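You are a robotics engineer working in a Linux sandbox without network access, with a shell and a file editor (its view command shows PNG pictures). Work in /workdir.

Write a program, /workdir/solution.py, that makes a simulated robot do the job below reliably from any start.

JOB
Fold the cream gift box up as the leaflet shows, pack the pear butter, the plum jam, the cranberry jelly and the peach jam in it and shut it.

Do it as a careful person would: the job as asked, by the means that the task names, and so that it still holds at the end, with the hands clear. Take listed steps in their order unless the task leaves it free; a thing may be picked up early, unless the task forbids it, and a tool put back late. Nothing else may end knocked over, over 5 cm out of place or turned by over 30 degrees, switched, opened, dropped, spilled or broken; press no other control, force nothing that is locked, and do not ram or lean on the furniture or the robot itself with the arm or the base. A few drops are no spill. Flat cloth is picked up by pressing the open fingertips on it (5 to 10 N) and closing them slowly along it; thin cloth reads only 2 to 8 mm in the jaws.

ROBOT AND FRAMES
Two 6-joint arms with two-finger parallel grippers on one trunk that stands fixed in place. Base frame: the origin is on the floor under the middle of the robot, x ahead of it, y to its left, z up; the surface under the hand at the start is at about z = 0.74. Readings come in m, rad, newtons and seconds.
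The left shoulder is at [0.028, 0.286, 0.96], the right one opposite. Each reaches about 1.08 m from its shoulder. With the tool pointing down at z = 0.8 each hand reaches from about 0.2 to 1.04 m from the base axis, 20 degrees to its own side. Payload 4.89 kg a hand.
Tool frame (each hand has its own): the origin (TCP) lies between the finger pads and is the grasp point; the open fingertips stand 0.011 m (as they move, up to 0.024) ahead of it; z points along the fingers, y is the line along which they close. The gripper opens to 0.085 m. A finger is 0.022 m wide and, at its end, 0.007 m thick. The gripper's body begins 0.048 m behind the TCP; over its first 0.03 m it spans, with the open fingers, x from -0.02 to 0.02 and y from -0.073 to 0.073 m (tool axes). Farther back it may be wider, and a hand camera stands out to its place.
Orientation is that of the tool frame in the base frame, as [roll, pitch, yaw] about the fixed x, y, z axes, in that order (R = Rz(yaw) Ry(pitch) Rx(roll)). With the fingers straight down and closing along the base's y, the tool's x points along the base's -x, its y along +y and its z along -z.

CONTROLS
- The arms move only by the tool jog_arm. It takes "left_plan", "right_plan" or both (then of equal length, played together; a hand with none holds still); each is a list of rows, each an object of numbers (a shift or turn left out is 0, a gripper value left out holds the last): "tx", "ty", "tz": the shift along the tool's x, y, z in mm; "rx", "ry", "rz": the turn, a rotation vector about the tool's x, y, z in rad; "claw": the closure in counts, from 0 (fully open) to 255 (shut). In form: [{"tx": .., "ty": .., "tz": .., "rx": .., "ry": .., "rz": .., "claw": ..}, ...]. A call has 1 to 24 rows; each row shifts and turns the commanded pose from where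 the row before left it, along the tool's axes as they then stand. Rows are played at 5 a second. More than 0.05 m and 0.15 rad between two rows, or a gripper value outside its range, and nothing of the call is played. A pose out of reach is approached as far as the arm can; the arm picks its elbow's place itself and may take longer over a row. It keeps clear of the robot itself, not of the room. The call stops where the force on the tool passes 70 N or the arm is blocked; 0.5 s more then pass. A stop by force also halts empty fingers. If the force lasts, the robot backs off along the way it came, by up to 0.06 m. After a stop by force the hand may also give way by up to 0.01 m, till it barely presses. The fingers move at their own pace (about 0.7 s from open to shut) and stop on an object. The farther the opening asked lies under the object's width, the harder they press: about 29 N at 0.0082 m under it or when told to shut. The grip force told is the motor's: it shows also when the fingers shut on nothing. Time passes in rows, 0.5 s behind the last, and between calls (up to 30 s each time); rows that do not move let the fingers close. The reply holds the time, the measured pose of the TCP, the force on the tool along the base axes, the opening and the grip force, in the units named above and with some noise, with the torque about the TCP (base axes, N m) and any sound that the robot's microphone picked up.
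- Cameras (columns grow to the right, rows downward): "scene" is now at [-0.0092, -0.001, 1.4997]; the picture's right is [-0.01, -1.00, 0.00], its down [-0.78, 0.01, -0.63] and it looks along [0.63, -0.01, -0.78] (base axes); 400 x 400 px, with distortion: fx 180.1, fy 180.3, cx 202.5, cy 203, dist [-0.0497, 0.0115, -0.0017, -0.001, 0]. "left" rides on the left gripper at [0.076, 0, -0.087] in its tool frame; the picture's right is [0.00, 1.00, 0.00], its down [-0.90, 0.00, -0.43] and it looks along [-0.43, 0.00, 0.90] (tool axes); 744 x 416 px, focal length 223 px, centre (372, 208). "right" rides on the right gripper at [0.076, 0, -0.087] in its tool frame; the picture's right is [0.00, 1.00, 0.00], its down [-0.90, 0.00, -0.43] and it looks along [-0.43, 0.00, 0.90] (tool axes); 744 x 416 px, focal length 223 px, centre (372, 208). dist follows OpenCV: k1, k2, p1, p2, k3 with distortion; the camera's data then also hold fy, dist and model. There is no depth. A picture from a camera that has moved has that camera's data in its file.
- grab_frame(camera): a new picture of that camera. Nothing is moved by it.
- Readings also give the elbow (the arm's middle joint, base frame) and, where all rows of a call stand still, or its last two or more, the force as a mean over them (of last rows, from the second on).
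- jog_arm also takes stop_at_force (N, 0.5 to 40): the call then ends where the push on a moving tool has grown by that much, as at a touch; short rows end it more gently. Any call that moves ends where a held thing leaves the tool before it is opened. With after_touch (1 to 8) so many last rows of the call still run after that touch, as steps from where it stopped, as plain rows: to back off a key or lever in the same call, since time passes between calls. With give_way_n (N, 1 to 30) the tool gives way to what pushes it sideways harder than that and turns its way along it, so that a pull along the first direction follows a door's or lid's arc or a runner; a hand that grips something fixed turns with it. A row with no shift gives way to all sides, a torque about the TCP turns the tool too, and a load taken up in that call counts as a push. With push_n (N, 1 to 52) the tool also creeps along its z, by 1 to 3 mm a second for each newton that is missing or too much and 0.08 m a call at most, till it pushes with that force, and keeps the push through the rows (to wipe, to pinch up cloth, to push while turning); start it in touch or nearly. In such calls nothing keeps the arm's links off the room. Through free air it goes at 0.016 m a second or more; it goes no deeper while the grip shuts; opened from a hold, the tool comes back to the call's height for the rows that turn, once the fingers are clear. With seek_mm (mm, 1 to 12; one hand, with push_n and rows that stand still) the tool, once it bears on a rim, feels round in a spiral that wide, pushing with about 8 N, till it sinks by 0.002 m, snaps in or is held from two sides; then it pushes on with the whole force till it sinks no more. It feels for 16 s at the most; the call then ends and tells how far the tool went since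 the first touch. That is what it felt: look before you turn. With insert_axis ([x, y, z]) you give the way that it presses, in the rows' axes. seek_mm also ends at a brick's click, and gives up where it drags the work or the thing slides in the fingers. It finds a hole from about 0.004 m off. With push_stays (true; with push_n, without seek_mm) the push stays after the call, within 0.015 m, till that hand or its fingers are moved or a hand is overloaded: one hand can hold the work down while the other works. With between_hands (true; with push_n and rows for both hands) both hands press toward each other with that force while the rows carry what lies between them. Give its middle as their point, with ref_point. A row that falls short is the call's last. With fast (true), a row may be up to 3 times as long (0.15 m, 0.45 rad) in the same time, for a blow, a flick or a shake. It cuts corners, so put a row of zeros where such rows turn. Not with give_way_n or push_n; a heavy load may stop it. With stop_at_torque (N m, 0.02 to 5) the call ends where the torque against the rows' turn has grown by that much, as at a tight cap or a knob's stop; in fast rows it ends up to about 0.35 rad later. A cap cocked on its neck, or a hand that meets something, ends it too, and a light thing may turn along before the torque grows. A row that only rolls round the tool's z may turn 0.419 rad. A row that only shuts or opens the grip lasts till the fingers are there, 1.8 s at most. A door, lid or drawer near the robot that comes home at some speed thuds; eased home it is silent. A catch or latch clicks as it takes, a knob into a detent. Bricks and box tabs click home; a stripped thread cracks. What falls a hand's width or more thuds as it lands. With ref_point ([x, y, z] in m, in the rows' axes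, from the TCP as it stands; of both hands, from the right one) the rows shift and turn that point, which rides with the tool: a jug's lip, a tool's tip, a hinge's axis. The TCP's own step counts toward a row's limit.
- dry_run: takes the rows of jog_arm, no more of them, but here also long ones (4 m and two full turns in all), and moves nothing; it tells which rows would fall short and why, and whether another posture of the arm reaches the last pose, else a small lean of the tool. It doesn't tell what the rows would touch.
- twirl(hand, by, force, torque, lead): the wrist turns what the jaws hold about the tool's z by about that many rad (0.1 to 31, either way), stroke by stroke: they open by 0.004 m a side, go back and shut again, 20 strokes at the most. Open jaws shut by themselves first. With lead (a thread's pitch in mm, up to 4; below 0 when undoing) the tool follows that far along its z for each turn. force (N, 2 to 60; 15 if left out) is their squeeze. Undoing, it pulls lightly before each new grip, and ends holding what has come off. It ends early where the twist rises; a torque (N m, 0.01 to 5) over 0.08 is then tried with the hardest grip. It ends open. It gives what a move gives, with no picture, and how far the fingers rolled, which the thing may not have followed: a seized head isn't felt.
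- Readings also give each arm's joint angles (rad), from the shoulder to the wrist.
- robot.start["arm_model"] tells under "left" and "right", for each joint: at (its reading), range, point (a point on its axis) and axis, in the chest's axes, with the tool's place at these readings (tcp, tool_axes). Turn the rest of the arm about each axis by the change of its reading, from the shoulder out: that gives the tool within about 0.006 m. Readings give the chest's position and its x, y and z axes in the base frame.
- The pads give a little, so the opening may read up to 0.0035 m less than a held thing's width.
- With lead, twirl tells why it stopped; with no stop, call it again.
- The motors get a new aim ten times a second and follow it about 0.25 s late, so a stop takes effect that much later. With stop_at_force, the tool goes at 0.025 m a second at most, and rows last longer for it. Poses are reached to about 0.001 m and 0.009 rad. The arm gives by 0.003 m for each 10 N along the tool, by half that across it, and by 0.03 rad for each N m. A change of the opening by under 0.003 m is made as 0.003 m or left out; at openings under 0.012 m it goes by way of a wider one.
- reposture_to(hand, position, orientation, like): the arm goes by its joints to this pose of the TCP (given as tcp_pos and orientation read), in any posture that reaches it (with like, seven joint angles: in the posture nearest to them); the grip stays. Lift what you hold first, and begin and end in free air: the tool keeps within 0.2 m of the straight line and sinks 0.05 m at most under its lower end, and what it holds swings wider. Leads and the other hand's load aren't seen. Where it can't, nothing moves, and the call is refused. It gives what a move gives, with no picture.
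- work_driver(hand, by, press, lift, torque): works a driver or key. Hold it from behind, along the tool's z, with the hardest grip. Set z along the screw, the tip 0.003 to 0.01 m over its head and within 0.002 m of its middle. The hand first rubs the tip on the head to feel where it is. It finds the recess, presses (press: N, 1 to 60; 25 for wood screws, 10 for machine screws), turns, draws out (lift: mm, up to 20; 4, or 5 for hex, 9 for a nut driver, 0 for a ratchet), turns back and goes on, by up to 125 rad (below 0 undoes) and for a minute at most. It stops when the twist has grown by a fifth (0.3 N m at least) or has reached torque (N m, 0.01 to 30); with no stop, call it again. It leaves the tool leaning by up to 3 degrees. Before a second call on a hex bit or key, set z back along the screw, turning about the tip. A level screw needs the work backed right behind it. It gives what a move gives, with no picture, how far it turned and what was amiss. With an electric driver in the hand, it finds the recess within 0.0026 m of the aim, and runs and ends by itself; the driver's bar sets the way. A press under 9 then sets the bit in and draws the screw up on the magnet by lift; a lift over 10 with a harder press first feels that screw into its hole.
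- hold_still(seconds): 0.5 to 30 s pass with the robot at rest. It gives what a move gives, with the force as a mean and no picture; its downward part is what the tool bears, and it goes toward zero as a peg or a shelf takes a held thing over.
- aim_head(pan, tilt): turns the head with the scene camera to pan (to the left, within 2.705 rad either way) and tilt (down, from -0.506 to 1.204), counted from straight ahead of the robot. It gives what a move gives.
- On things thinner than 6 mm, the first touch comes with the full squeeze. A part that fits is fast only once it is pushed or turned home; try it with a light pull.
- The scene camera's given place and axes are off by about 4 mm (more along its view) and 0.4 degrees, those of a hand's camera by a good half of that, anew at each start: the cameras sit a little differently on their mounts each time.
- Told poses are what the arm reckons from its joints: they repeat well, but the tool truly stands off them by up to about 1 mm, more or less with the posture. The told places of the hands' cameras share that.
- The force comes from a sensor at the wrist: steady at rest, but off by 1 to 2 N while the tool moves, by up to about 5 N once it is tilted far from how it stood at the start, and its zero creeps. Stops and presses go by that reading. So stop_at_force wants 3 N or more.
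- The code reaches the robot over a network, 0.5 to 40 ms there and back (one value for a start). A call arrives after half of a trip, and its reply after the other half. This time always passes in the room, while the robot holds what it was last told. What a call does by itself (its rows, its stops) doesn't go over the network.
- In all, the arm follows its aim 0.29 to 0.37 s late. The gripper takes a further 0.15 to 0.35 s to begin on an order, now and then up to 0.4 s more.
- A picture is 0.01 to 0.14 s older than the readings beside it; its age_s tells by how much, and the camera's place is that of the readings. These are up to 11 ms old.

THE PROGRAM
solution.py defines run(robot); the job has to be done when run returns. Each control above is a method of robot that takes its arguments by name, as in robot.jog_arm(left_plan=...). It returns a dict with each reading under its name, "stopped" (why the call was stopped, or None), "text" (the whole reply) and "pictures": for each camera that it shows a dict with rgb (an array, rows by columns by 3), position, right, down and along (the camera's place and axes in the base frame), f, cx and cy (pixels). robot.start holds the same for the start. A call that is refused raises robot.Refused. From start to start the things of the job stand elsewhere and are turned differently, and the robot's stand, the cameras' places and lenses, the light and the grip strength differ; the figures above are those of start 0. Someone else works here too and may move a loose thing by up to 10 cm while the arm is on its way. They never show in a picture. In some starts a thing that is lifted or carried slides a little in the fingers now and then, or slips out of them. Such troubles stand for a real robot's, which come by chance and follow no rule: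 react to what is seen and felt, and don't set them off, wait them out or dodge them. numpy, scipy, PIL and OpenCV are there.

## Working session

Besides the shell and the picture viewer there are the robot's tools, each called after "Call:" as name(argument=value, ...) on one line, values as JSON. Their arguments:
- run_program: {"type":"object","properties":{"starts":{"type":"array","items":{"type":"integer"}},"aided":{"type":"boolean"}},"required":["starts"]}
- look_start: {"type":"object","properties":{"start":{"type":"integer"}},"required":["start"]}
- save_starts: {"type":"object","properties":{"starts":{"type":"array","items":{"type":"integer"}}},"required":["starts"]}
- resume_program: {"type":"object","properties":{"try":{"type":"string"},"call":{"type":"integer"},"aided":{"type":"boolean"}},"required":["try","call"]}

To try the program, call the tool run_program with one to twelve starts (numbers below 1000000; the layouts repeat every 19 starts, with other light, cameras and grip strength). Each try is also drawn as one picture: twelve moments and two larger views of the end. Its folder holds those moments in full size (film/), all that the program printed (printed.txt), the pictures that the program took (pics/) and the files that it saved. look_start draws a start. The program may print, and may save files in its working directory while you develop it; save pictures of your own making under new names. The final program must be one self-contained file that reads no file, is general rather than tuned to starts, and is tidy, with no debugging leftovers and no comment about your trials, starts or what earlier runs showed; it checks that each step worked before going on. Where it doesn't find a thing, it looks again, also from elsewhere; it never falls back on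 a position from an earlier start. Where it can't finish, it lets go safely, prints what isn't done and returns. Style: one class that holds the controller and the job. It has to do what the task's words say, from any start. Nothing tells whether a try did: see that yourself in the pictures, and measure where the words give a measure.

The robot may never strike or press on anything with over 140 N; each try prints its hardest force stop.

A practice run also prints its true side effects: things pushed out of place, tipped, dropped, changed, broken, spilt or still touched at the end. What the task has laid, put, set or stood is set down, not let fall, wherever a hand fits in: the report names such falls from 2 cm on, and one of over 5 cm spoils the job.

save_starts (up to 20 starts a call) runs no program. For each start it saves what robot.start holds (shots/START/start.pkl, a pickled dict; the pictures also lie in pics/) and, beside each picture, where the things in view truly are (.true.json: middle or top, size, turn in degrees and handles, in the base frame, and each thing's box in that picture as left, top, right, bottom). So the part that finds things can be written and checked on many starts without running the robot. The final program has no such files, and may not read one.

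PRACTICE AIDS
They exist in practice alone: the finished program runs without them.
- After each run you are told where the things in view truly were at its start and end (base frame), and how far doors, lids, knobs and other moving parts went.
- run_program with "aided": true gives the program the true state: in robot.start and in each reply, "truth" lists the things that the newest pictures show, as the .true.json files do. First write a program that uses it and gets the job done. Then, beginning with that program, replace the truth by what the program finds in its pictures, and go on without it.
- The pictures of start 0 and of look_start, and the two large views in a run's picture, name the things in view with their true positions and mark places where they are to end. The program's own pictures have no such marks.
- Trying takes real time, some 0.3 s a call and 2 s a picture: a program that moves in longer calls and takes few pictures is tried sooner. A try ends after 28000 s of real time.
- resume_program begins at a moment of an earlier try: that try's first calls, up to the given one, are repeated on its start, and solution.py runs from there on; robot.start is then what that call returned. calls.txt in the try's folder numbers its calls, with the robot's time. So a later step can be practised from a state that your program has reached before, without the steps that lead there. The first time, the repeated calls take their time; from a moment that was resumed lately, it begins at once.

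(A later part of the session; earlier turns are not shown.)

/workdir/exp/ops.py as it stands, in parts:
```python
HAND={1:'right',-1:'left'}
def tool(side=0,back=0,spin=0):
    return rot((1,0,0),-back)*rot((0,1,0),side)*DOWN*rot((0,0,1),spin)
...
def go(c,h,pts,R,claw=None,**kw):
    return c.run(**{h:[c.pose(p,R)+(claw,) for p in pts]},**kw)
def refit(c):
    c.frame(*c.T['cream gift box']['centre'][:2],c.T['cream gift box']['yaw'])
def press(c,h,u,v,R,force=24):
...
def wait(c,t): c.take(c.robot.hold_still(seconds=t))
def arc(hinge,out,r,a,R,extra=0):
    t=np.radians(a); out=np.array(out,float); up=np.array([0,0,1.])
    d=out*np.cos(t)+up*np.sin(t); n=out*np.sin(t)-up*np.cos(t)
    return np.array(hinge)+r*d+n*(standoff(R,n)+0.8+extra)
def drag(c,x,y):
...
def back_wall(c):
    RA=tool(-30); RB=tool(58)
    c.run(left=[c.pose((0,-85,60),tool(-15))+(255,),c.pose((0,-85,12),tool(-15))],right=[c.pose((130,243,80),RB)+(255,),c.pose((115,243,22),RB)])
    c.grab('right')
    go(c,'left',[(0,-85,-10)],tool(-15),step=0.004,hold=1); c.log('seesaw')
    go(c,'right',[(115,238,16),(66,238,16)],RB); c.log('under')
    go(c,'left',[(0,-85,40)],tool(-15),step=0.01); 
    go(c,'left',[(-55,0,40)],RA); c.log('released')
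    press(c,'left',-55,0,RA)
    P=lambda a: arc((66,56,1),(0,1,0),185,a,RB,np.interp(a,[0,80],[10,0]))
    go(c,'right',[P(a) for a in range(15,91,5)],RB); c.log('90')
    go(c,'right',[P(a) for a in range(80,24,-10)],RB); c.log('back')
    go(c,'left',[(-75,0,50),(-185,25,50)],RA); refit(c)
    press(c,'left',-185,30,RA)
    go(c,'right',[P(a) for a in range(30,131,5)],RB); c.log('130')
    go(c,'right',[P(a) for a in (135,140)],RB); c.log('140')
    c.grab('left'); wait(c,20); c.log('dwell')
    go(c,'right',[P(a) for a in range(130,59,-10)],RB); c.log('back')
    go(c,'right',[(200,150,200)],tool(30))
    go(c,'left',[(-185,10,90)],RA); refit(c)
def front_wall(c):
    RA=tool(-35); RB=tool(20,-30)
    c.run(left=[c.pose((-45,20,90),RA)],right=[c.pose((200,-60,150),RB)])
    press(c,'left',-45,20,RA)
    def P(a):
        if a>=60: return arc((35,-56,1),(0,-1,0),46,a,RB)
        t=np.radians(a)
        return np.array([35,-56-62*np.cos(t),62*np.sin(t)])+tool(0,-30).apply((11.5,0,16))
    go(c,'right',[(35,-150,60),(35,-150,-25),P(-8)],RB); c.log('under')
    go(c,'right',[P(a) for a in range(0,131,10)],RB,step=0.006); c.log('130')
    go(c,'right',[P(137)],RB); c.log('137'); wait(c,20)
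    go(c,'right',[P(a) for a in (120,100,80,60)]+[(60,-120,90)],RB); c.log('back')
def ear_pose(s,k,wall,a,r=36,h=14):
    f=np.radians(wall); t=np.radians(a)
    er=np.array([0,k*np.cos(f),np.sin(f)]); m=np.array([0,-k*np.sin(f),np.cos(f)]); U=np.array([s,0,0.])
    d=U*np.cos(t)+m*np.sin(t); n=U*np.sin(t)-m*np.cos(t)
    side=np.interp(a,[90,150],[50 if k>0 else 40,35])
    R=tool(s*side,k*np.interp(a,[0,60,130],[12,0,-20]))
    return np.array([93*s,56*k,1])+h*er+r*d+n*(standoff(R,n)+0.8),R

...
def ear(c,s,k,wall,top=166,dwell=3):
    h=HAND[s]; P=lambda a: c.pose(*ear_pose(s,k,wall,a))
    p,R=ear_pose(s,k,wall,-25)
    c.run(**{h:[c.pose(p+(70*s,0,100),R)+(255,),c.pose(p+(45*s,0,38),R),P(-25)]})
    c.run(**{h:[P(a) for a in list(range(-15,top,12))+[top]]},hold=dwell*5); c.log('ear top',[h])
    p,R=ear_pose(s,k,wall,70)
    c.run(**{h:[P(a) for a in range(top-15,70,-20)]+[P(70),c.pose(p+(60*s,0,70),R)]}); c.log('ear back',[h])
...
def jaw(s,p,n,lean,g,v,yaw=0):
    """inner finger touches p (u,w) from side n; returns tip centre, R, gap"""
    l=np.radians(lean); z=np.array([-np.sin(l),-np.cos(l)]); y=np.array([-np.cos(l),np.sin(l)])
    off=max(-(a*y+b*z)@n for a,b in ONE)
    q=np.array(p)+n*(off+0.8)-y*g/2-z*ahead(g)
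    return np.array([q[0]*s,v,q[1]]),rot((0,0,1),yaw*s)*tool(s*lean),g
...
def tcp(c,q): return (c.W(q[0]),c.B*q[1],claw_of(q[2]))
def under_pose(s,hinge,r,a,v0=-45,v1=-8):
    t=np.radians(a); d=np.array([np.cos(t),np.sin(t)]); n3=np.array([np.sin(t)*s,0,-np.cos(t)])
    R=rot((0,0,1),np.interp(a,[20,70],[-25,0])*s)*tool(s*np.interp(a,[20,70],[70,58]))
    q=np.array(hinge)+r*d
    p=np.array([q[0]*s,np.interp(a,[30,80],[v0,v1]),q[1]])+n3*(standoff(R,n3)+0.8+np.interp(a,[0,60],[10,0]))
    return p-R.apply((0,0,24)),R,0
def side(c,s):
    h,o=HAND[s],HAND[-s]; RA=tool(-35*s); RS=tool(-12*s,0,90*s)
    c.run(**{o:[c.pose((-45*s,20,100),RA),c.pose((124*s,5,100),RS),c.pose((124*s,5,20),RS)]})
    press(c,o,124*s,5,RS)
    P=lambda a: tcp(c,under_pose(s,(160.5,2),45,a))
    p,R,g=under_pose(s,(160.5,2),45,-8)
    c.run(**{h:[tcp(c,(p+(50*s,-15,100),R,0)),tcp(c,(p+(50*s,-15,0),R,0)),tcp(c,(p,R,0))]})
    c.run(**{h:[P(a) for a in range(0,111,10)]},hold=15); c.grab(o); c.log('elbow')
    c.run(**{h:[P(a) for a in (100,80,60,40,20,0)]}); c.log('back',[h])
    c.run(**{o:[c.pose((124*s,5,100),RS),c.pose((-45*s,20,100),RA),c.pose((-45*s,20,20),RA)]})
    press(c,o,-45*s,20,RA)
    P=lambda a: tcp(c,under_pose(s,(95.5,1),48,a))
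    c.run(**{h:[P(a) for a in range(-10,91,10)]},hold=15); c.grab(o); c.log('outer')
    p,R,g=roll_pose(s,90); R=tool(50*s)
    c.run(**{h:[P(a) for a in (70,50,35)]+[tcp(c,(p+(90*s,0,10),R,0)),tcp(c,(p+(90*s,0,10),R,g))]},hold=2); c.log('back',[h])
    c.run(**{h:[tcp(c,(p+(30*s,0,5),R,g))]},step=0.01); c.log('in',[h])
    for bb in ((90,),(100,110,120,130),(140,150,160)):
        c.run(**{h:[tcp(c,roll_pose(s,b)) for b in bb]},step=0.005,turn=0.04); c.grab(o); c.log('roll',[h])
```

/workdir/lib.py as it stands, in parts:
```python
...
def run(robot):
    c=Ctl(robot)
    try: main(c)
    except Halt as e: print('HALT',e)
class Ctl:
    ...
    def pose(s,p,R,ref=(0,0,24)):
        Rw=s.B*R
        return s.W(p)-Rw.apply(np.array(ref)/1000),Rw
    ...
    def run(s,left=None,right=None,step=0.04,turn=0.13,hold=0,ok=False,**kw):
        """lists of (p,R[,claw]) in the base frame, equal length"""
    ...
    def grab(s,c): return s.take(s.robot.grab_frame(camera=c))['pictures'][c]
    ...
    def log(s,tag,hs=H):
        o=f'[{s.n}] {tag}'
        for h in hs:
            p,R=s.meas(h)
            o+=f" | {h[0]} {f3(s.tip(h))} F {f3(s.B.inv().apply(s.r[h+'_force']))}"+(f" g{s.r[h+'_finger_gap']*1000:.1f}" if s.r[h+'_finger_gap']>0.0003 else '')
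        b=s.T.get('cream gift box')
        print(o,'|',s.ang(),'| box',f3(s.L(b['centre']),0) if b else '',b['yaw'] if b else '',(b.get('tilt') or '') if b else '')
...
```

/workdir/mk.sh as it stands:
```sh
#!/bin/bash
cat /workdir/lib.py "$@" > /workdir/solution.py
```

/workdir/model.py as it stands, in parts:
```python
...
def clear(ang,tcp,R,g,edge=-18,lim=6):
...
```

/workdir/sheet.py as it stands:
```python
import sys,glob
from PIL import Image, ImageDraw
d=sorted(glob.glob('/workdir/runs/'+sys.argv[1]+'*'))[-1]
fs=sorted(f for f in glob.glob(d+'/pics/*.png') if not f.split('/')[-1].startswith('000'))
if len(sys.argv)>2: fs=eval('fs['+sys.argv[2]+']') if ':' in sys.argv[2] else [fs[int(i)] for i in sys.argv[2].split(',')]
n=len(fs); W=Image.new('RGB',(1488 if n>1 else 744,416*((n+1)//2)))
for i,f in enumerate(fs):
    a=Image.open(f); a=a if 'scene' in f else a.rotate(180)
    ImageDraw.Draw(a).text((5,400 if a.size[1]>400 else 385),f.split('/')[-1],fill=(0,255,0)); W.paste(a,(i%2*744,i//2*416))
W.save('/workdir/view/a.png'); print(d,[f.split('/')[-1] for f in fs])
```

Call:
resume_program(try="runs/015_start9", call=56, aided=true)

```text
start 9: the program ran to its end; ended at 214 s after 41 calls; force stops 0; side effects: gift mailer is still touched; gift mailer right side is still touched; gift mailer right inner is still touched; picture: runs/017_start9/film.png
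truly, at the start (base frame, m): cream gift box middle [0.714, -0.012, 0.741], turned -94.0 degrees; pear butter middle [0.808, 0.287, 0.758], turned -96.0 degrees; cream gift box inside top [0.718, -0.013, 0.742], turned -94.0 degrees; plum jam middle [0.698, 0.325, 0.758], turned 41.0 degrees; cranberry jelly middle [0.938, -0.223, 0.758], turned 78.0 degrees; peach jam middle [0.758, -0.276, 0.758], turned 95.0 degrees; cream gift box left front ear middle [0.636, 0.111, 0.741], turned to -0.0 degrees (shut 90.0, open 0.0); cream gift box left inner wall middle [0.726, 0.18, 0.741], turned to 0.0 degrees (shut 90.0, open 0.0); cream gift box right inner wall middle [0.702, -0.205, 0.741], turned to 0.0 degrees (shut 90.0, open 0.0); cream gift box left wall top middle [0.724, 0.148, 0.741], turned to 0.0 degrees (shut 90.0, open 0.0); cream gift box right wall top middle [0.704, -0.172, 0.741], turned to 0.0 degrees (shut 90.0, open 0.0); cream gift box left outer wall middle [0.722, 0.114, 0.741], turned to -0.0 degrees (shut 90.0, open 0.0); cream gift box right front ear middle [0.621, -0.125, 0.741], turned to -0.0 degrees (shut 90.0, open 0.0); cream gift box right outer wall middle [0.706, -0.139, 0.741], turned to -0.0 degrees (shut 90.0, open 0.0); cream gift box front wall middle [0.627, -0.007, 0.741], turned to 0.0 degrees (shut 90.0, open 0.0); cream gift box right back ear middle [0.792, -0.136, 0.741], turned to 0.0 degrees (shut 90.0, open 0.0)
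truly, at the end (base frame, m): cream gift box middle [0.534, 0.0, 0.741], turned -89.0 degrees; cream gift box inside top [0.538, 0.0, 0.742], turned -89.0 degrees; cream gift box right wall top middle [0.535, -0.09, 0.805], turned to 2.8 degrees (shut 90.0, open 0.0); cream gift box right inner wall middle [0.535, -0.062, 0.795], turned to 106.8 degrees (shut 90.0, open 0.0); cream gift box right outer wall middle [0.535, -0.093, 0.772], turned to 95.0 degrees (shut 90.0, open 0.0); cream gift box right front ear middle [0.494, -0.087, 0.776], turned to 107.0 degrees (shut 90.0, open 0.0); cream gift box right back ear middle [0.578, -0.087, 0.777], turned to 104.5 degrees (shut 90.0, open 0.0); cream gift box left outer wall middle [0.532, 0.127, 0.741], turned to 0.1 degrees (shut 90.0, open 0.0); cream gift box back wall middle [0.6, 0.001, 0.77], turned to 70.9 degrees (shut 90.0, open 0.0); cream gift box left back ear middle [0.598, 0.119, 0.769], turned to -0.0 degrees (shut 90.0, open 0.0); cream gift box front wall middle [0.469, -0.001, 0.77], turned to 73.7 degrees (shut 90.0, open 0.0); cream gift box left front ear middle [0.468, 0.117, 0.769], turned to -0.0 degrees (shut 90.0, open 0.0); cream gift box left wall top middle [0.532, 0.16, 0.741], turned to -0.6 degrees (shut 90.0, open 0.0); cream gift box right lid wing middle [0.629, -0.109, 0.853], turned to 0.0 degrees (shut 90.0, open 0.0); cream gift box left lid wing middle [0.626, 0.112, 0.853], turned to 0.2 degrees (shut 90.0, open 0.0); cream gift box lid middle [0.627, 0.001, 0.852], turned to 0.7 degrees (shut 90.0, open 0.0)
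truly, parts that move: cream gift box left front ear turns from 90 (shut) to 0 (open) degrees: -0 at the start, -0 to -0 on the way, -0 at the end; cream gift box left inner wall turns from 90 (shut) to 0 (open) degrees: 0 at the start, 0 to 0.6 on the way, 0.5 at the end; cream gift box right inner wall turns from 90 (shut) to 0 (open) degrees: 0 at the start, 0 to 106.8 on the way, 106.8 at the end; cream gift box left wall top turns from 90 (shut) to 0 (open) degrees: 0 at the start, -0.6 to 0 on the way, -0.6 at the end; cream gift box right wall top turns from 90 (shut) to 0 (open) degrees: 0 at the start, 0 to 96.1 on the way, 2.8 at the end; cream gift box left outer wall turns from 90 (shut) to 0 (open) degrees: -0 at the start, -0 to 0.1 on the way, 0.1 at the end; cream gift box right front ear turns from 90 (shut) to 0 (open) degrees: -0 at the start, -0 to 151.9 on the way, 107 at the end; cream gift box right outer wall turns from 90 (shut) to 0 (open) degrees: -0 at the start, -0 to 98.8 on the way, 95 at the end
[5] ear top | r 63.7,-35.2,20.0 F 0.5,-0.5,-2.6 | bw=76 fw=75 l=1 rfe=152 | box -0,-1,1 -89.0 
[6] ear back | r 175.0,-29.0,90.7 F -0.0,-1.6,-2.8 | bw=76 fw=75 l=1 rfe=87 | box -0,-1,1 -89.0 
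[9] ear top | r 64.4,36.1,20.3 F 0.5,-2.3,-1.5 | bw=70 fw=75 l=1 rbe=153 rfe=87 | box -0,-1,1 -89.0 
[10] ear back | r 173.9,29.0,92.2 F -0.4,-2.4,-3.6 | bw=70 fw=75 l=1 rbe=87 rfe=87 | box -0,-1,1 -89.0 
[11] ears | l -44.5,20.4,2.4 F -1.4,0.1,18.3 | r 173.9,29.0,92.2 F -0.4,-2.4,-3.6 | bw=70 fw=75 l=1 rbe=87 rfe=87 | box -0,-1,1 -89.0 
[18] press | l 124.0,4.0,2.9 F -2.5,-5.3,31.6 | bw=70 fw=75 l=1 rbe=87 rfe=87 tf=1 | box -0,-1,2 -89.0 
[22] elbow | l 124.1,4.2,2.8 F -2.7,-5.2,31.3 | r 147.0,-8.8,46.3 F 1.2,-2.3,-3.5 | bw=70 fw=75 l=1 rbe=87 rfe=87 riw=10 rwt=96 tf=1 | box -0,-1,2 -89.0 1
[23] back | r 204.8,-46.4,-22.9 F 0.1,-4.0,-3.6 | bw=70 fw=75 l=1 rbe=87 rfe=87 riw=1 rwt=53 tf=1 | box -0,-1,2 -89.0 1
[30] press | l -44.6,18.1,2.6 F -1.9,-3.1,27.7 | bw=70 fw=75 l=1 rbe=87 rfe=87 riw=1 rwt=53 tf=1 | box -1,-1,1 -89.0 
[33] outer | l -44.6,18.3,2.6 F -1.5,-3.0,27.8 | r 99.8,-8.9,49.5 F 1.0,-3.1,-4.1 | bw=70 fw=75 l=1 rbe=92 rfe=90 row=88 rwt=50 tf=1 | box -1,0,1 -89.0 
[34] back | r 162.4,-9.0,55.6 F -0.1,-2.0,-3.3 g55.7 | bw=70 fw=75 l=1 rbe=87 rfe=87 row=47 rwt=50 tf=1 | box -1,0,1 -89.0 
[35] in | r 102.5,-8.4,51.1 F 0.6,-2.5,-2.6 g55.7 | bw=70 fw=75 l=1 rbe=87 rfe=87 riw=3 row=74 rwt=73 tf=1 | box -1,0,1 -89.0 
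[37] roll | r 73.8,-8.3,45.0 F 1.2,-1.8,-1.7 g55.7 | bw=74 fw=78 l=1 rbe=124 rfe=120 riw=6 row=96 rwt=68 tf=1 | box -1,0,1 -89.0 
[39] roll | r 75.5,-7.9,46.3 F -7.2,-4.8,24.0 g37.6 | bw=73 fw=76 l=1 rbe=120 rfe=123 riw=90 row=99 rwt=13 tf=1 | box 0,0,1 -89.0 
[41] roll | r 78.6,-7.6,52.4 F -15.2,-10.2,49.5 g27.3 | bw=71 fw=74 l=1 rbe=104 rfe=107 riw=107 row=95 rwt=3 tf=1 | box 0,0,1 -89.0
```

```bash
cd /workdir; python sheet.py 017 -6:
```

```text
/workdir/runs/017_start9 ['087_right.png', '100_left.png', '113_left.png', '117_left.png', '120_left.png', '122_left.png']
```

View /workdir/view/a.png

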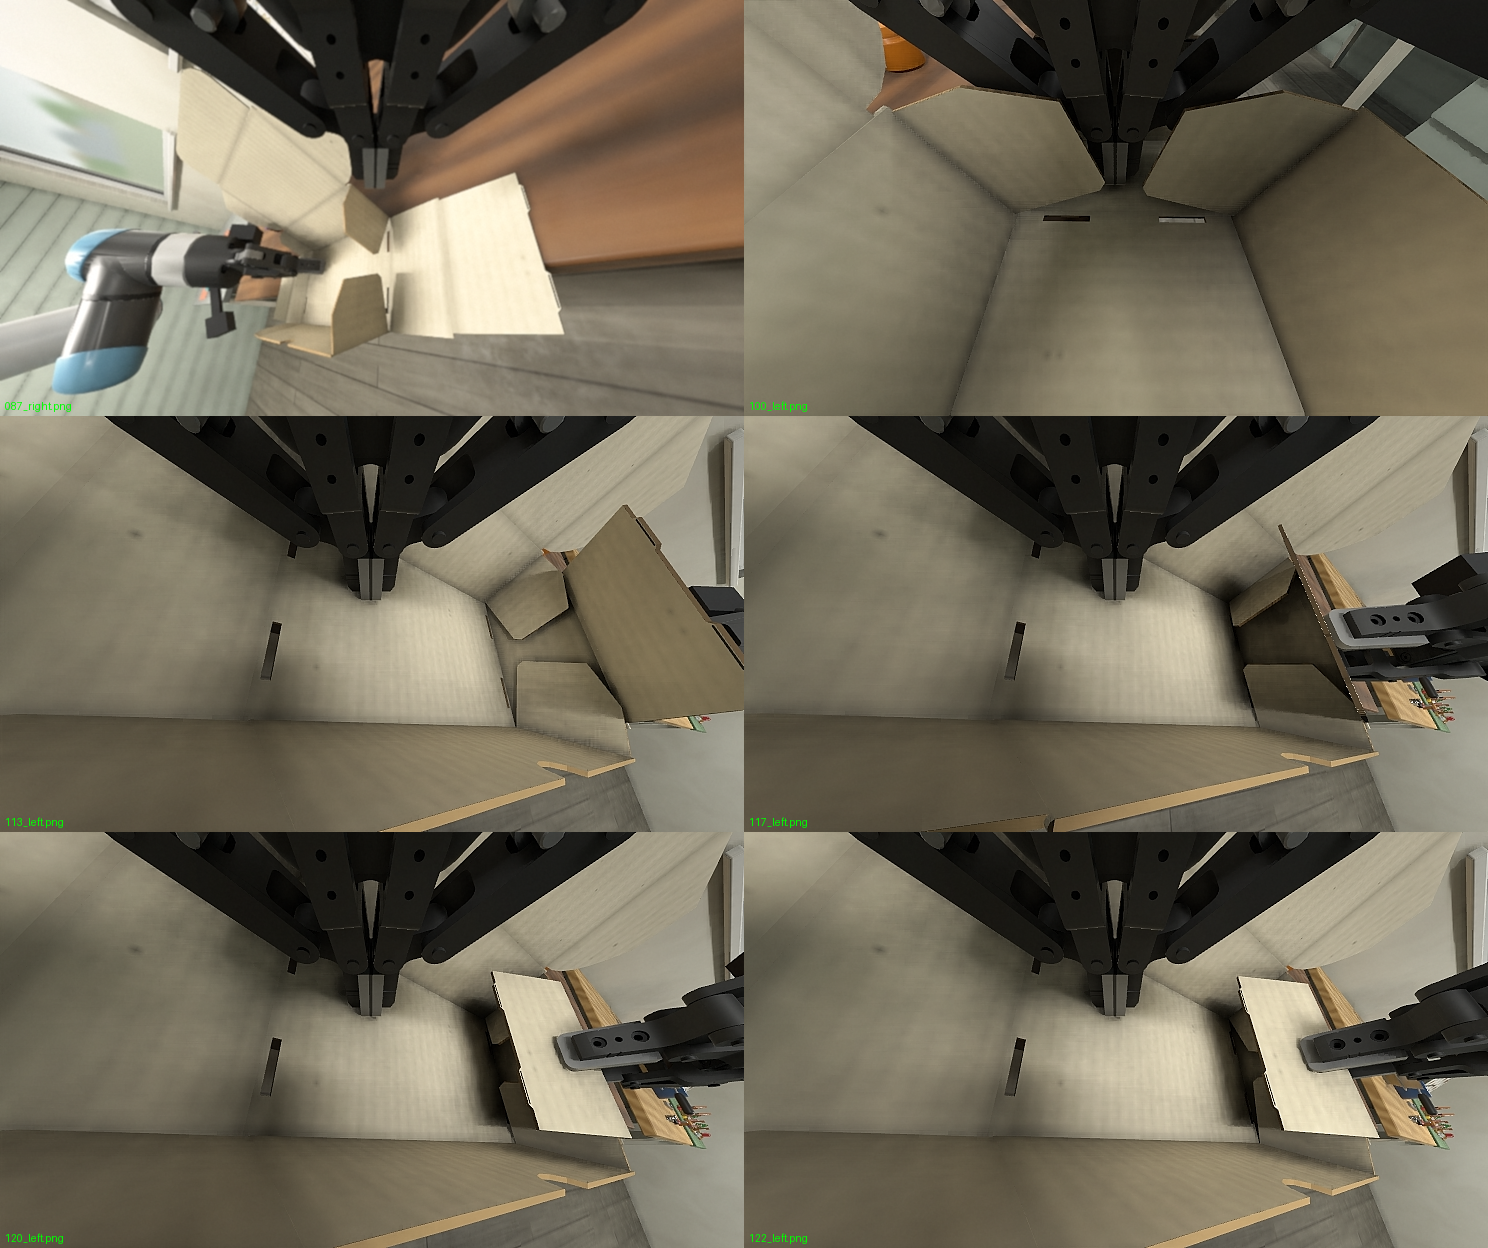

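```bash
cd /workdir; for r in 008 009 010 011 012 013; do echo == $r; grep -v NOTE runs/${r}_start9/printed.txt | grep -E "fw=|bw=" | sed -E 's/\| l [^|]*\|/|/' | cut -c1-150 | tail -14; done
```

```text
== 008
== 009
== 010
[12] back | r 39.9,-97.6,-11.6 F 0.2,-3.9,1.7 | fw=-4 | box -1,22,3 -91.0 
[16] at 45 | r 40.5,-95.7,37.3 F -0.1,-2.7,-0.7 | fw=-1 | box -1,22,1 -91.0 
[17] back | r 40.5,-102.7,-1.1 F 0.0,-2.7,0.2 | fw=-1 | box -1,22,1 -91.0 
[21] at 60 | r 40.1,-87.5,46.0 F 0.3,-2.8,-0.3 | fw=-1 | box -1,22,1 -91.0 
[22] back | r 40.4,-104.0,11.0 F 0.2,-2.7,-0.1 | fw=-1 | box -1,22,1 -91.0 
[26] at 75 | r 39.8,-77.6,52.3 F 0.3,-2.8,-0.6 | fw=-1 | box -1,22,1 -91.0 
[27] back | r 40.4,-102.8,23.0 F 0.3,-2.6,0.1 | fw=-1 | box -1,22,1 -91.0 
[31] at 90 | r 40.3,-66.9,55.8 F 0.2,-3.2,-0.3 | fw=-1 | box -1,22,1 -91.0 
[32] back | r 40.2,-97.6,34.2 F 0.4,-2.5,0.2 | fw=-1 | box -1,22,1 -91.0 
[36] at 105 | r 40.0,-54.4,56.9 F 0.3,-3.1,-0.8 | fw=-1 | box -1,22,1 -91.0 
[37] back | r 39.7,-91.0,43.9 F 0.4,-2.3,0.0 | fw=-1 | box -1,22,1 -91.0 
[41] at 120 | r 39.9,-42.8,54.0 F 0.1,-3.1,-0.2 | fw=-1 | box -1,22,1 -91.0 
[42] back | r 39.9,-81.5,50.5 F 0.2,-2.3,-0.2 | fw=-1 | box -1,22,1 -91.0 
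[43] later | r 39.9,-81.5,50.5 F 0.2,-2.2,-0.1 | fw=-1 | box -1,22,1 -91.0 
== 011
== 012
[9] back | r 39.7,-114.4,-17.9 F 0.2,-1.8,0.4 | fw=14 | box 1,4,1 -90.0 
[10] at 45 | r 39.7,-99.6,31.5 F 0.5,-4.2,-0.5 | fw=47 | box 1,4,1 -90.0 
[11] back | r 40.1,-114.2,-17.5 F 0.0,-1.2,0.4 | fw=17 | box 1,5,1 -90.0 
[12] at 60 | r 40.3,-87.7,40.0 F -0.6,-4.0,0.3 | fw=60 | box 1,5,1 -89.0 
[13] back | r 40.2,-115.8,-7.0 F 0.1,-1.6,0.6 | fw=29 | box 1,5,1 -89.0 
[14] at 75 | r 40.4,-76.6,45.7 F -0.0,-3.4,-0.7 | fw=71 | box 1,5,1 -89.0 
[15] back | r 40.4,-113.7,9.5 F -0.1,-1.5,0.2 | fw=35 | box 1,5,1 -89.0 
[16] at 90 | r 40.3,-64.4,50.0 F -0.2,-3.4,-1.1 | fw=83 | box 1,5,1 -89.0 
[17] back | r 40.2,-106.4,24.0 F 0.0,-1.4,0.5 | fw=41 | box 1,5,1 -89.0 
[18] at 105 | r 39.9,-52.2,50.2 F 0.4,-3.7,-0.7 | fw=95 | box 1,5,1 -89.0 
[19] back | r 40.3,-95.8,34.8 F 0.3,-1.7,0.0 | fw=50 | box 1,5,1 -89.0 
[20] at 120 | r 39.8,-39.9,47.8 F 0.1,-2.9,2.0 | fw=107 | box 1,5,1 -89.0 
[21] back | r 39.9,-84.2,41.7 F 0.0,-1.5,0.2 | fw=63 | box 1,5,1 -89.0 
[22] later | r 39.9,-84.2,41.7 F 0.0,-1.6,0.4 | fw=63 | box 1,5,1 -89.0 
== 013
[1] free | r 40.1,-130.0,41.9 F 0.1,-1.2,0.0 | fw=55 | box 0,0,1 -89.0 
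[2] hold | r 40.3,-130.2,42.2 F 0.1,-1.5,-0.2 | fw=55 | box 0,0,1 -89.0 
[3] at 110 | r 39.8,-43.4,47.8 F -0.6,-2.9,1.9 | fw=108 | box 0,1,1 -89.0 
[4] back | r 40.8,-130.3,42.4 F 0.2,-1.1,0.0 | fw=59 | box 0,1,1 -89.0 
[5] at 125 | r 40.2,-31.9,43.0 F 0.2,-2.9,1.1 | fw=121 | box 0,1,1 -89.0 
[6] back | r 40.4,-128.9,41.8 F -0.0,-1.1,-0.2 | fw=67 | box 0,2,1 -89.0 
[7] at 140 | r 40.1,-21.5,34.8 F -0.2,-2.9,1.2 | fw=136 | box 0,2,1 -89.0 
[8] back | r 40.5,-129.4,41.8 F -0.2,-1.2,-0.2 | fw=74 | box 0,2,1 -89.0 
[10] at 155 | r 40.2,-14.6,26.2 F 0.7,-6.6,3.9 | fw=148 lfe=-23 rfe=-23 | box 0,2,1 -89.0 
[11] back | r 40.2,-129.4,41.1 F 0.2,-1.2,-0.1 | fw=82 lfe=-7 rfe=-7 | box 0,2,1 -89.0 
[13] at 170 | r 40.4,-9.7,16.2 F 1.2,-5.2,8.3 | fw=162 lfe=-72 rfe=-72 | box 0,3,1 -89.0 
[14] back | r 40.5,-129.9,41.2 F 0.5,-1.5,-0.1 | fw=90 lfe=-34 rfe=-34 | box 0,3,1 -89.0 
[15] later | r 40.4,-129.9,41.2 F 0.3,-1.7,-0.3 | fw=90 lfe=-34 rfe=-34 | box 0,3,1 -89.0 
```

```bash
cd /workdir
python - <<'EOF'
s=open('/workdir/exp/ops.py').read()
i=s.index('def side(c,s):')
s=s[:i]+'''
ROLL=[(47,40,50),(55,60,48),(65,75,46),(75,90,43),(84,97,40),(88,105,37),(90,120,34),(90,135,33),(90,150,32),(90,165,31),(90,175,30),(90,180,30)]
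def roll_pose(s,th,b,r,v=-18):
    D=lambda a: np.array([np.cos(np.radians(a)),np.sin(np.radians(a))])
    Hh=np.array([95.5,1]); n=D(th+b-90)
    p=Hh+62.5*D(th)+5*D(th+min(b,90))+r*D(th+b)
    if th<70: return jaw(s,p,n,55,60,v)
    e=Hh+30*D(th)+0.8*D(th-90)-(p+0.8*n)
    return jaw(s,p,n,np.degrees(np.arctan2(-e[1],e[0])),np.linalg.norm(e),v)
def precrease(c,s,frm):
    h,o=HAND[s],HAND[-s]; RS=tool(-12*s,0,90*s)
    c.run(**{o:frm+[c.pose((124*s,-8,100),RS),c.pose((124*s,-8,20),RS)]})
    press(c,o,124*s,-8,RS)
    P=lambda a: tcp(c,under_pose(s,(160.5,2),45,a))
    p,R,g=under_pose(s,(160.5,2),45,-8)
    c.run(**{h:[tcp(c,(p+(50*s,-15,100),R,0)),tcp(c,(p+(50*s,-15,0),R,0)),tcp(c,(p,R,0))]})
    c.run(**{h:[P(a) for a in range(0,111,10)]},hold=15); c.log('elbow',[h])
    c.run(**{h:[P(a) for a in (100,80,60,40,20,0)]})
    c.run(**{o:[c.pose((124*s,-8,100),RS)]})
def raise_side(c,s):
    h,o=HAND[s],HAND[-s]
    P=lambda a: tcp(c,under_pose(s,(95.5,1),48,a))
    c.run(**{h:[P(a) for a in range(-10,91,10)]},hold=15); c.log('outer',[h])
    p,R,g=roll_pose(s,*ROLL[0])
    c.run(**{h:[P(a) for a in (70,50,35)]+[tcp(c,(p+(35*s,0,-10),R,0)),tcp(c,(p+(25*s,0,0),R,g))]},hold=2); c.log('back',[h])
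def roll(c,s,parts=((0,4),(4,6),(6,8),(8,10))):
    h,o=HAND[s],HAND[-s]
    for a,b in parts:
        c.run(**{h:[tcp(c,roll_pose(s,*q)) for q in ROLL[a:b]]},step=0.005,turn=0.04); c.grab(o); c.log('roll',[h])
'''
s=s.replace("go(c,'left',[(-55,0,40)],RA)","go(c,'left',[(-55,-5,40)],RA)").replace("press(c,'left',-55,0,RA)","press(c,'left',-55,-5,RA)")
s=s.replace("for a in (135,140)],RB); c.log('140')\n    c.grab('left'); wait(c,20)","for a in (135,140,145,150,155,158)],RB,step=.01)\n    c.grab('left'); c.log('top'); wait(c,30)")
s=s.replace("range(130,59,-10)],RB); c.log('back')\n    go(c,'right',[(200,150,200)],tool(30))\n    go(c,'left',[(-185,10,90)],RA)","range(150,69,-10)],RB); c.log('back')\n    go(c,'right',[(220,130,200)],tool(30))\n    go(c,'left',[(-185,10,90)],RA)")
s=s.replace("RA=tool(-35); RB=tool(20,-30)\n    c.run(left=[c.pose((-45,20,90),RA)]","RA=tool(-50); RB=tool(20,-30)\n    c.run(left=[c.pose((-150,10,70),RA),c.pose((-90,20,25),RA)]").replace("press(c,'left',-45,20,RA)","press(c,'left',-70,22,RA)")
s=s.replace("go(c,'right',[P(137)],RB); c.log('137'); wait(c,20)\n    go(c,'right',[P(a) for a in (120,100,80,60)]","go(c,'right',[P(a) for a in (137,145,150,155)],RB,step=.004); c.log('top'); wait(c,30)\n    go(c,'right',[P(a) for a in (140,120,100,80,60)]")
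s=s.replace("p,R=ear_pose(s,k,wall,-25)","p,R=ear_pose(s,k,wall,-40)").replace("c.pose(p+(45*s,0,38),R),P(-25)]","c.pose(p+(45*s,0,38),R),P(-40)]").replace("range(-15,top,12)","range(-30,top,12)")
open('/workdir/exp/ops.py','w').write(s)
EOF
cat > /tmp/c.py <<'EOF'
import sys; sys.path.insert(0,'/workdir')
from model import *
exec(open('/workdir/lib.py').read()+open('/workdir/exp/ops.py').read())
for k,n in ((-1,'fearR'),(1,'bearR')):
    for a in (-40,-15,0,20,45,70,90,120,156):
        ang=dict(front=90,back=90,fearR=88); ang[n]=max(a,-15)
        p,R=ear_pose(1,k,90,a)
        print(n,a,clear(ang,p-R.apply((0,0,24)),R,0,lim=4))
ang=dict(front=88,back=88,fearR=88,bearR=88)
for q in ROLL:
    p,R,g=roll_pose(1,*q); print(q,p,round(g),clear(dict(ang,outerR=q[0],topR=min(q[1],90),innerR=max(0,q[1]-90)),p,R,g,edge=-21,lim=3))
for R,t,a in ((tool(-50),(-70,22,7),dict(back=92,front=153,fearL=-35)),(tool(-35,-10),(-45,-6,7),ang),(tool(-12,0,90),(124,-8,5),ang)):
    print(clear(a,np.array(t)-R.apply((0,0,24)),R,0))
EOF
python /tmp/c.py
```

```text
fearR -40 
fearR -15 finger/fearR 0.0@143,-69,20
fearR 0 finger/fearR 0.3@135,-56,14
fearR 20 finger/fearR 0.3@127,-44,20
fearR 45 finger/fearR 0.2@121,-28,30
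fearR 70 finger/fearR 0.2@108,-14,26
fearR 90 finger/fearR 0.1@93,-23,30
fearR 120 finger/fearR 0.5@78,-30,24; palm/wingR 3.2@130,56,119
fearR 156 finger/fearR 0.7@60,-41,21; body/wingR -3.9@142,56,151; block/wingR -0.8@122,56,95
bearR -40 
bearR -15 finger/bearR -0.3@143,69,17
bearR 0 finger/bearR 0.4@144,56,13
bearR 20 finger/bearR 0.3@127,44,23
bearR 45 finger/bearR 0.7@123,26,20
bearR 70 finger/bearR 0.1@108,14,20
bearR 90 finger/bearR 0.1@93,20,20
bearR 120 finger/fearR 3.7@95,-5,44; link/fearR 0.5@95,-12,50; finger/bearR 0.2@78,30,23
bearR 156 link/fearR 2.6@95,-5,45; finger/bearR 0.6@60,41,23; block/wingR -0.8@136,56,107
(47, 40, 50) [178.3 -18.   87.5] 60 finger/innerR 0.3@141,-29,109
(55, 60, 48) [143.2 -18.   87.2] 60 finger/innerR 0.1@106,-29,106
(65, 75, 46) [115.9 -18.   77.2] 60 finger/outerR 2.5@115,-28,42; finger/innerR 0.5@84,-29,90
(75, 90, 43) [ 99.1 -18.   64.5] 59 finger/outerR 0.0@103,-28,30; finger/innerR 0.5@66,-29,74
(84, 97, 40) [ 90.5 -18.   63.1] 54 finger/outerR -0.0@99,-28,31; finger/innerR 0.5@58,-29,63
(88, 105, 37) [ 87.9 -18.   61.4] 48 finger/fearR 1.9@95,-9,31; finger/outerR 0.0@97,-28,31; finger/innerR 0.5@58,-29,56
(90, 120, 34) [ 87.7 -18.   59.4] 39 finger/fearR 0.8@95,-9,31; finger/outerR -0.0@96,-28,31; finger/innerR 0.4@62,-29,47
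(90, 135, 33) [ 88.7 -18.   57.9] 31 finger/fearR 0.8@95,-9,31; finger/outerR -0.0@96,-28,31; finger/innerR 0.0@67,-29,40
(90, 150, 32) [ 90.4 -18.   56.7] 23 finger/fearR 0.8@95,-9,31; finger/outerR -0.0@96,-28,31; finger/innerR 0.5@74,-29,35
(90, 165, 31) [ 93.5 -18.   56. ] 15 finger/fearR 0.8@95,-9,31; finger/outerR -0.0@96,-28,31; finger/topR 2.3@90,-29,64; finger/innerR 0.1@83,-29,35
(90, 175, 30) [ 98.4 -18.   55.5] 10 finger/fearR -1.2@94,-28,59; finger/outerR -1.1@96,-27,64; finger/topR -5.9@90,-23,64; finger/innerR -5.9@91,-13,64
(90, 180, 30) [101.5 -18.   54.8] 7 finger/fearR -4.9@94,-25,57; finger/outerR -6.0@96,-23,64; finger/topR -6.0@96,-13,64; finger/innerR -7.1@90,-20,55
finger/base -0.2@-84,13,1; link/fearL 5.0@-98,-3,32; palm/wingL -6.6@-138,52,106; finger/table 1.7@-84,14,-1
finger/base 0.1@-50,-14,1; finger/table 1.9@-51,-14,-1
link/front 1.7@92,-58,63; link/lid 4.0@88,59,81; link/fearR -2.9@94,-31,60; link/bearR -2.9@94,31,60; finger/outerR 1.0@114,-2,1; link/wingR 4.0@88,59,81; finger/table 3.1@115,-14,-1
```

```bash
cd /workdir; python - <<'EOF'
s=open('/workdir/exp/ops.py').read()
s=s.replace("[12,0,-20]))","[12,0,-27 if k>0 else -10]))").replace("RA=tool(-50); RB","RA=tool(-56); RB").replace("press(c,'left',-70,22,RA)","press(c,'left',-70,20,RA)")
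s=s.replace("e=Hh+30*D(th)+","e=Hh+np.interp(b,[100,150],[28,62.5-r])*D(th)+")
open('/workdir/exp/ops.py','w').write(s)
EOF
sed -i 's/(tool(-50),(-70,22,7)/(tool(-56),(-70,20,8)/' /tmp/c.py; python /tmp/c.py | grep -E "156|^\(90, 1[678]|^finger"
cat > exp/e7.py <<'EOF'
def main(c):
    c.run(left=[(np.array([0.62,0.0,0.92]),c.cmd['left'][1])],right=[(np.array([0.62,-0.40,0.95]),c.cmd['right'][1],255)]); c.grab('left')
    drag(c,0.513+0.018,0)
    back_wall(c); front_wall(c); c.grab('right'); c.log('walls'); refit(c)
    ear(c,1,-1,90,156); ear(c,1,1,90,156); c.grab('right'); c.log('ears')
    precrease(c,1,[c.pose((-70,0,100),tool(-35,-10))])
    RA=tool(-35,-10)
    c.run(left=[c.pose((-45,-6,100),RA),c.pose((-45,-6,20),RA)]); press(c,'left',-45,-6,RA)
    raise_side(c,1); roll(c,1)
EOF
./mk.sh exp/ops.py exp/e7.py
```

```text
fearR 156 finger/fearR 0.2@60,-41,21; link/fearR 3.4@71,-46,60
bearR 156 link/fearR 0.1@95,-5,41; finger/bearR 0.3@60,41,23
(90, 165, 31) [ 91.1 -18.   57.1] 15 finger/fearR 1.0@95,-9,34; finger/outerR 0.1@96,-28,34; finger/topR 2.7@96,-8,64; finger/innerR 0.2@83,-29,35
(90, 175, 30) [ 92.2 -18.   57.7] 9 finger/fearR 0.8@95,-9,34; finger/outerR 0.0@96,-28,34; finger/topR 0.6@96,-8,64; finger/innerR 0.0@88,-29,34
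(90, 180, 30) [ 93.  -18.   57.6] 7 finger/fearR 0.7@95,-7,47; finger/outerR -0.0@96,-28,34; finger/topR -0.0@90,-29,64; finger/innerR -0.0@90,-29,43
finger/base -0.4@-84,10,1; link/fearL 3.2@-99,-4,32; link/outerL 2.0@-158,39,1; link/topL 1.5@-163,39,1; link/innerL 0.7@-173,1,1; palm/wingL 1.6@-135,53,100; finger/table 1.4@-82,10,-1; link/table 2.7@-174,2,-1
finger/base 0.1@-50,-14,1; finger/table 1.9@-51,-14,-1
```

Call:
run_program(starts=[9], aided=true)

```text
start 9: the program ran to its end; ended at 244 s after 97 calls; force stops 0; side effects: gift mailer is still touched; gift mailer right side is still touched; gift mailer right inner is still touched; picture: runs/018_start9/film.png
truly, at the start (base frame, m): cream gift box middle [0.714, -0.012, 0.741], turned -94.0 degrees; pear butter middle [0.808, 0.287, 0.758], turned -96.0 degrees; cream gift box inside top [0.718, -0.013, 0.742], turned -94.0 degrees; plum jam middle [0.698, 0.325, 0.758], turned 41.0 degrees; cranberry jelly middle [0.938, -0.223, 0.758], turned 78.0 degrees; peach jam middle [0.758, -0.276, 0.758], turned 95.0 degrees; cream gift box left front ear middle [0.636, 0.111, 0.741], turned to -0.0 degrees (shut 90.0, open 0.0); cream gift box left inner wall middle [0.726, 0.18, 0.741], turned to 0.0 degrees (shut 90.0, open 0.0); cream gift box right inner wall middle [0.702, -0.205, 0.741], turned to 0.0 degrees (shut 90.0, open 0.0); cream gift box left wall top middle [0.724, 0.148, 0.741], turned to 0.0 degrees (shut 90.0, open 0.0); cream gift box right wall top middle [0.704, -0.172, 0.741], turned to 0.0 degrees (shut 90.0, open 0.0); cream gift box left outer wall middle [0.722, 0.114, 0.741], turned to -0.0 degrees (shut 90.0, open 0.0); cream gift box right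 front ear middle [0.621, -0.125, 0.741], turned to -0.0 degrees (shut 90.0, open 0.0); cream gift box right outer wall middle [0.706, -0.139, 0.741], turned to -0.0 degrees (shut 90.0, open 0.0); cream gift box front wall middle [0.627, -0.007, 0.741], turned to 0.0 degrees (shut 90.0, open 0.0); cream gift box right back ear middle [0.792, -0.136, 0.741], turned to 0.0 degrees (shut 90.0, open 0.0)
truly, at the end (base frame, m): cream gift box middle [0.534, -0.006, 0.741], turned -89.0 degrees; pear butter middle [0.808, 0.287, 0.758], turned -96.0 degrees; cream gift box inside top [0.538, -0.006, 0.742], turned -89.0 degrees; plum jam middle [0.698, 0.325, 0.758], turned 41.0 degrees; cream gift box right wall top middle [0.536, -0.098, 0.805], turned to 2.6 degrees (shut 90.0, open 0.0); cream gift box right inner wall middle [0.535, -0.07, 0.796], turned to 107.0 degrees (shut 90.0, open 0.0); cream gift box right outer wall middle [0.536, -0.1, 0.772], turned to 93.4 degrees (shut 90.0, open 0.0); cream gift box right front ear middle [0.498, -0.089, 0.772], turned to 117.5 degrees (shut 90.0, open 0.0); cream gift box right back ear middle [0.574, -0.089, 0.774], turned to 113.5 degrees (shut 90.0, open 0.0); cream gift box left outer wall middle [0.531, 0.121, 0.741], turned to 0.2 degrees (shut 90.0, open 0.0); cream gift box left front ear middle [0.466, 0.11, 0.769], turned to -12.9 degrees (shut 90.0, open 0.0); cream gift box front wall middle [0.474, -0.007, 0.771], turned to 83.3 degrees (shut 90.0, open 0.0); cream gift box left back ear middle [0.592, 0.114, 0.771], turned to -1.0 degrees (shut 90.0, open 0.0); cream gift box right lid wing middle [0.601, -0.115, 0.859], turned to 0.0 degrees (shut 90.0, open 0.0); cream gift box back wall middle [0.594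, -0.004, 0.773], turned to 81.3 degrees (shut 90.0, open 0.0); cream gift box left wall top middle [0.53, 0.154, 0.741], turned to -0.6 degrees (shut 90.0, open 0.0)
truly, parts that move: cream gift box left front ear turns from 90 (shut) to 0 (open) degrees: -0 at the start, -27.7 to -0 on the way, -12.9 at the end; cream gift box left inner wall turns from 90 (shut) to 0 (open) degrees: 0 at the start, 0 to 0.8 on the way, 0.6 at the end; cream gift box right inner wall turns from 90 (shut) to 0 (open) degrees: 0 at the start, 0 to 107 on the way, 107 at the end; cream gift box left wall top turns from 90 (shut) to 0 (open) degrees: 0 at the start, -0.7 to 0 on the way, -0.6 at the end; cream gift box right wall top turns from 90 (shut) to 0 (open) degrees: 0 at the start, 0 to 96.4 on the way, 2.6 at the end; cream gift box left outer wall turns from 90 (shut) to 0 (open) degrees: -0 at the start, -0 to 0.4 on the way, 0.2 at the end; cream gift box right front ear turns from 90 (shut) to 0 (open) degrees: -0 at the start, -27.7 to 152.4 on the way, 117.5 at the end; cream gift box right outer wall turns from 90 (shut) to 0 (open) degrees: -0 at the start, -0 to 93.8 on the way, 93.4 at the end
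fw=148 lbe=-1 lfe=-20 l=10 rbe=-1 rfe=-20 tf=2 | box 0,2,1 -88.0 
[55] back | l -69.7,20.2,6.8 F -0.9,0.4,19.5 | r 60.7,-119.8,89.1 F -0.2,-1.8,-1.3 | bw=85 fw=89 lbe=-1 lfe=-13 l=10 rbe=-1 rfe=-13 tf=2 | box 0,3,1 -88.0 
[56] walls | l -69.7,20.2,6.8 F -0.9,0.4,19.5 | r 60.7,-119.8,89.1 F -0.2,-1.8,-1.3 | bw=85 fw=89 lbe=-1 lfe=-13 l=10 rbe=-1 rfe=-13 tf=2 | box 0,3,1 -88.0 
[59] ear top | r 66.1,-30.1,13.8 F 0.5,-0.4,-2.4 | bw=85 fw=85 lbe=-1 lfe=-13 l=10 rbe=-1 rfe=152 tf=2 | box 0,0,1 -88.0 
[60] ear back | r 174.6,-25.3,84.2 F -0.2,-1.3,-3.1 | bw=85 fw=85 lbe=-1 lfe=-13 l=10 rbe=-1 rfe=152 tf=2 | box 0,0,1 -88.0 
[63] ear top | r 65.3,31.9,13.7 F 0.2,-2.6,-1.2 | bw=78 fw=85 lbe=-1 lfe=-13 l=10 rbe=151 rfe=87 tf=2 | box 0,0,1 -88.0 
[64] ear back | r 173.8,25.3,84.7 F -0.5,-2.1,-3.1 | bw=78 fw=85 lbe=-1 lfe=-13 l=10 rbe=151 rfe=87 tf=2 | box 0,0,1 -88.0 
[65] ears | l -69.6,18.3,6.9 F -1.9,0.2,19.0 | r 173.8,25.3,84.7 F -0.5,-2.1,-3.1 | bw=78 fw=85 lbe=-1 lfe=-13 l=10 rbe=151 rfe=87 tf=2 | box 0,0,1 -88.0 
[72] press | l 124.7,-8.2,3.1 F -1.1,-2.3,18.8 | bw=78 fw=84 lbe=-1 lfe=-13 l=9 rbe=86 rfe=87 tf=1 | box -0,-1,1 -88.0 
[75] elbow | r 147.5,-7.5,44.8 F 0.9,-2.2,-3.2 | bw=78 fw=84 lbe=-1 lfe=-13 l=9 rbe=86 rfe=87 riw=10 rwt=96 tf=1 | box -0,-1,1 -88.0 
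[84] press | l -44.6,-6.7,3.7 F -1.8,-2.5,19.2 | bw=78 fw=84 lbe=-1 lfe=-13 l=9 rbe=86 rfe=87 riw=1 rwt=53 tf=1 | box -0,-1,2 -88.0 5
[86] outer | r 100.3,-7.7,48.2 F 0.8,-3.2,-3.8 | bw=76 fw=84 lbe=-1 lfe=-13 l=9 rbe=89 rfe=89 row=88 rwt=50 tf=1 | box -0,-1,2 -88.0 4
[87] back | r 183.8,-17.8,73.0 F -0.1,-2.2,-3.7 g57.6 | bw=76 fw=84 lbe=-1 lfe=-13 l=9 rbe=89 rfe=87 row=47 rwt=50 tf=1 | box -0,-1,2 -88.0 5
[89] roll | r 80.7,-17.8,47.4 F 0.1,-1.5,-1.2 g58.1 | bw=76 fw=84 lbe=-1 lfe=-13 l=9 rbe=88 rfe=87 riw=8 row=75 rwt=85 tf=1 | box -0,-1,2 -88.0 6
  STOP stopped in row 7 (right hand): the held thing left the tool; the commanded pose is now the measured 
  STOP stopped in row 2 (right hand): the held thing left the tool; the commanded pose is now the measured 
[93] roll | r 74.2,-16.8,42.6 F -3.0,1.1,6.9 g47.5 | bw=81 fw=84 lbe=-1 lfe=-13 l=9 rbe=121 rfe=100 riw=58 row=91 rwt=44 tf=1 | box -0,-2,2 -88.0 5
[95] roll | r 76.8,-14.4,46.0 F -11.7,2.9,24.4 g38.5 | bw=81 fw=83 lbe=-1 lfe=-13 l=9 rbe=118 rfe=122 riw=103 row=94 rwt=4 tf=1 | box 2,-2,1 -88.0 1
[97] roll | r 82.1,-14.2,50.1 F -16.5,-0.0,37.3 g34.8 | bw=81 fw=83 lbe=-1 lfe=-13 l=9 rbe=114 rfe=118 riw=107 row=93 rwt=3 tf=1 | box 6,-2,1 -89.0 1
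```

```bash
cd /workdir
python - <<'EOF'
s=open('/workdir/exp/ops.py').read()
s=s.replace("ROLL=[(47,40,50),(55,60,48),(65,75,46),(75,90,43),(84,97,40),(88,105,37),(90,120,34)","ROLL=[(47,40,50),(60,55,48),(75,66,46),(87,76,43),(90,88,40),(90,103,37),(90,120,34)")
s+='''
def square(c,s):
    h=HAND[s]
    R=tool(35*s,25); P=lambda a: arc((60*s,56,1),(0,1,0),45,a,R)
    go(c,h,[(230*s,100,110),(150*s,110,80),P(55)],R); go(c,h,[P(70),P(93)],R,step=0.004,hold=10); c.grab(HAND[-s]); c.log('back in',[h])
    go(c,h,[P(55),(150*s,110,80),(230*s,100,110)],R); c.grab(HAND[-s]); c.log('back free',[h])
    R=tool(20*s,-30); P=lambda a: arc((35*s,-56,1),(0,-1,0),45,a,R)
    go(c,h,[(200*s,-60,120),(60*s,-110,90),P(60)],R); go(c,h,[P(75),P(93)],R,step=0.004,hold=10); c.grab(HAND[-s]); c.log('front in',[h])
    go(c,h,[P(60),(60*s,-110,90),(200*s,-80,110)],R); c.grab(HAND[-s]); c.log('front free',[h])
'''
open('/workdir/exp/ops.py','w').write(s)
EOF
cat > exp/e7.py <<'EOF'
def main(c):
    c.grab('right'); refit(c)
    precrease(c,1,[c.pose((-70,0,100),tool(-35,-10))])
    RA=tool(-35,-15)
    c.run(left=[c.pose((-45,10,100),RA),c.pose((-45,10,20),RA)]); press(c,'left',-45,10,RA)
    raise_side(c,1)
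    c.run(right=[tcp(c,(np.array([230,-18,130]),tool(45),0))])
    square(c,1)
    p,R,g=roll_pose(1,*ROLL[0]); c.run(right=[tcp(c,(p+(25,0,0),R,g))],hold=2)
    roll(c,1,((0,4),(4,5),(5,6),(6,7),(7,9),(9,11)))
EOF
./mk.sh exp/ops.py exp/e7.py
```

```text
(no output)
```

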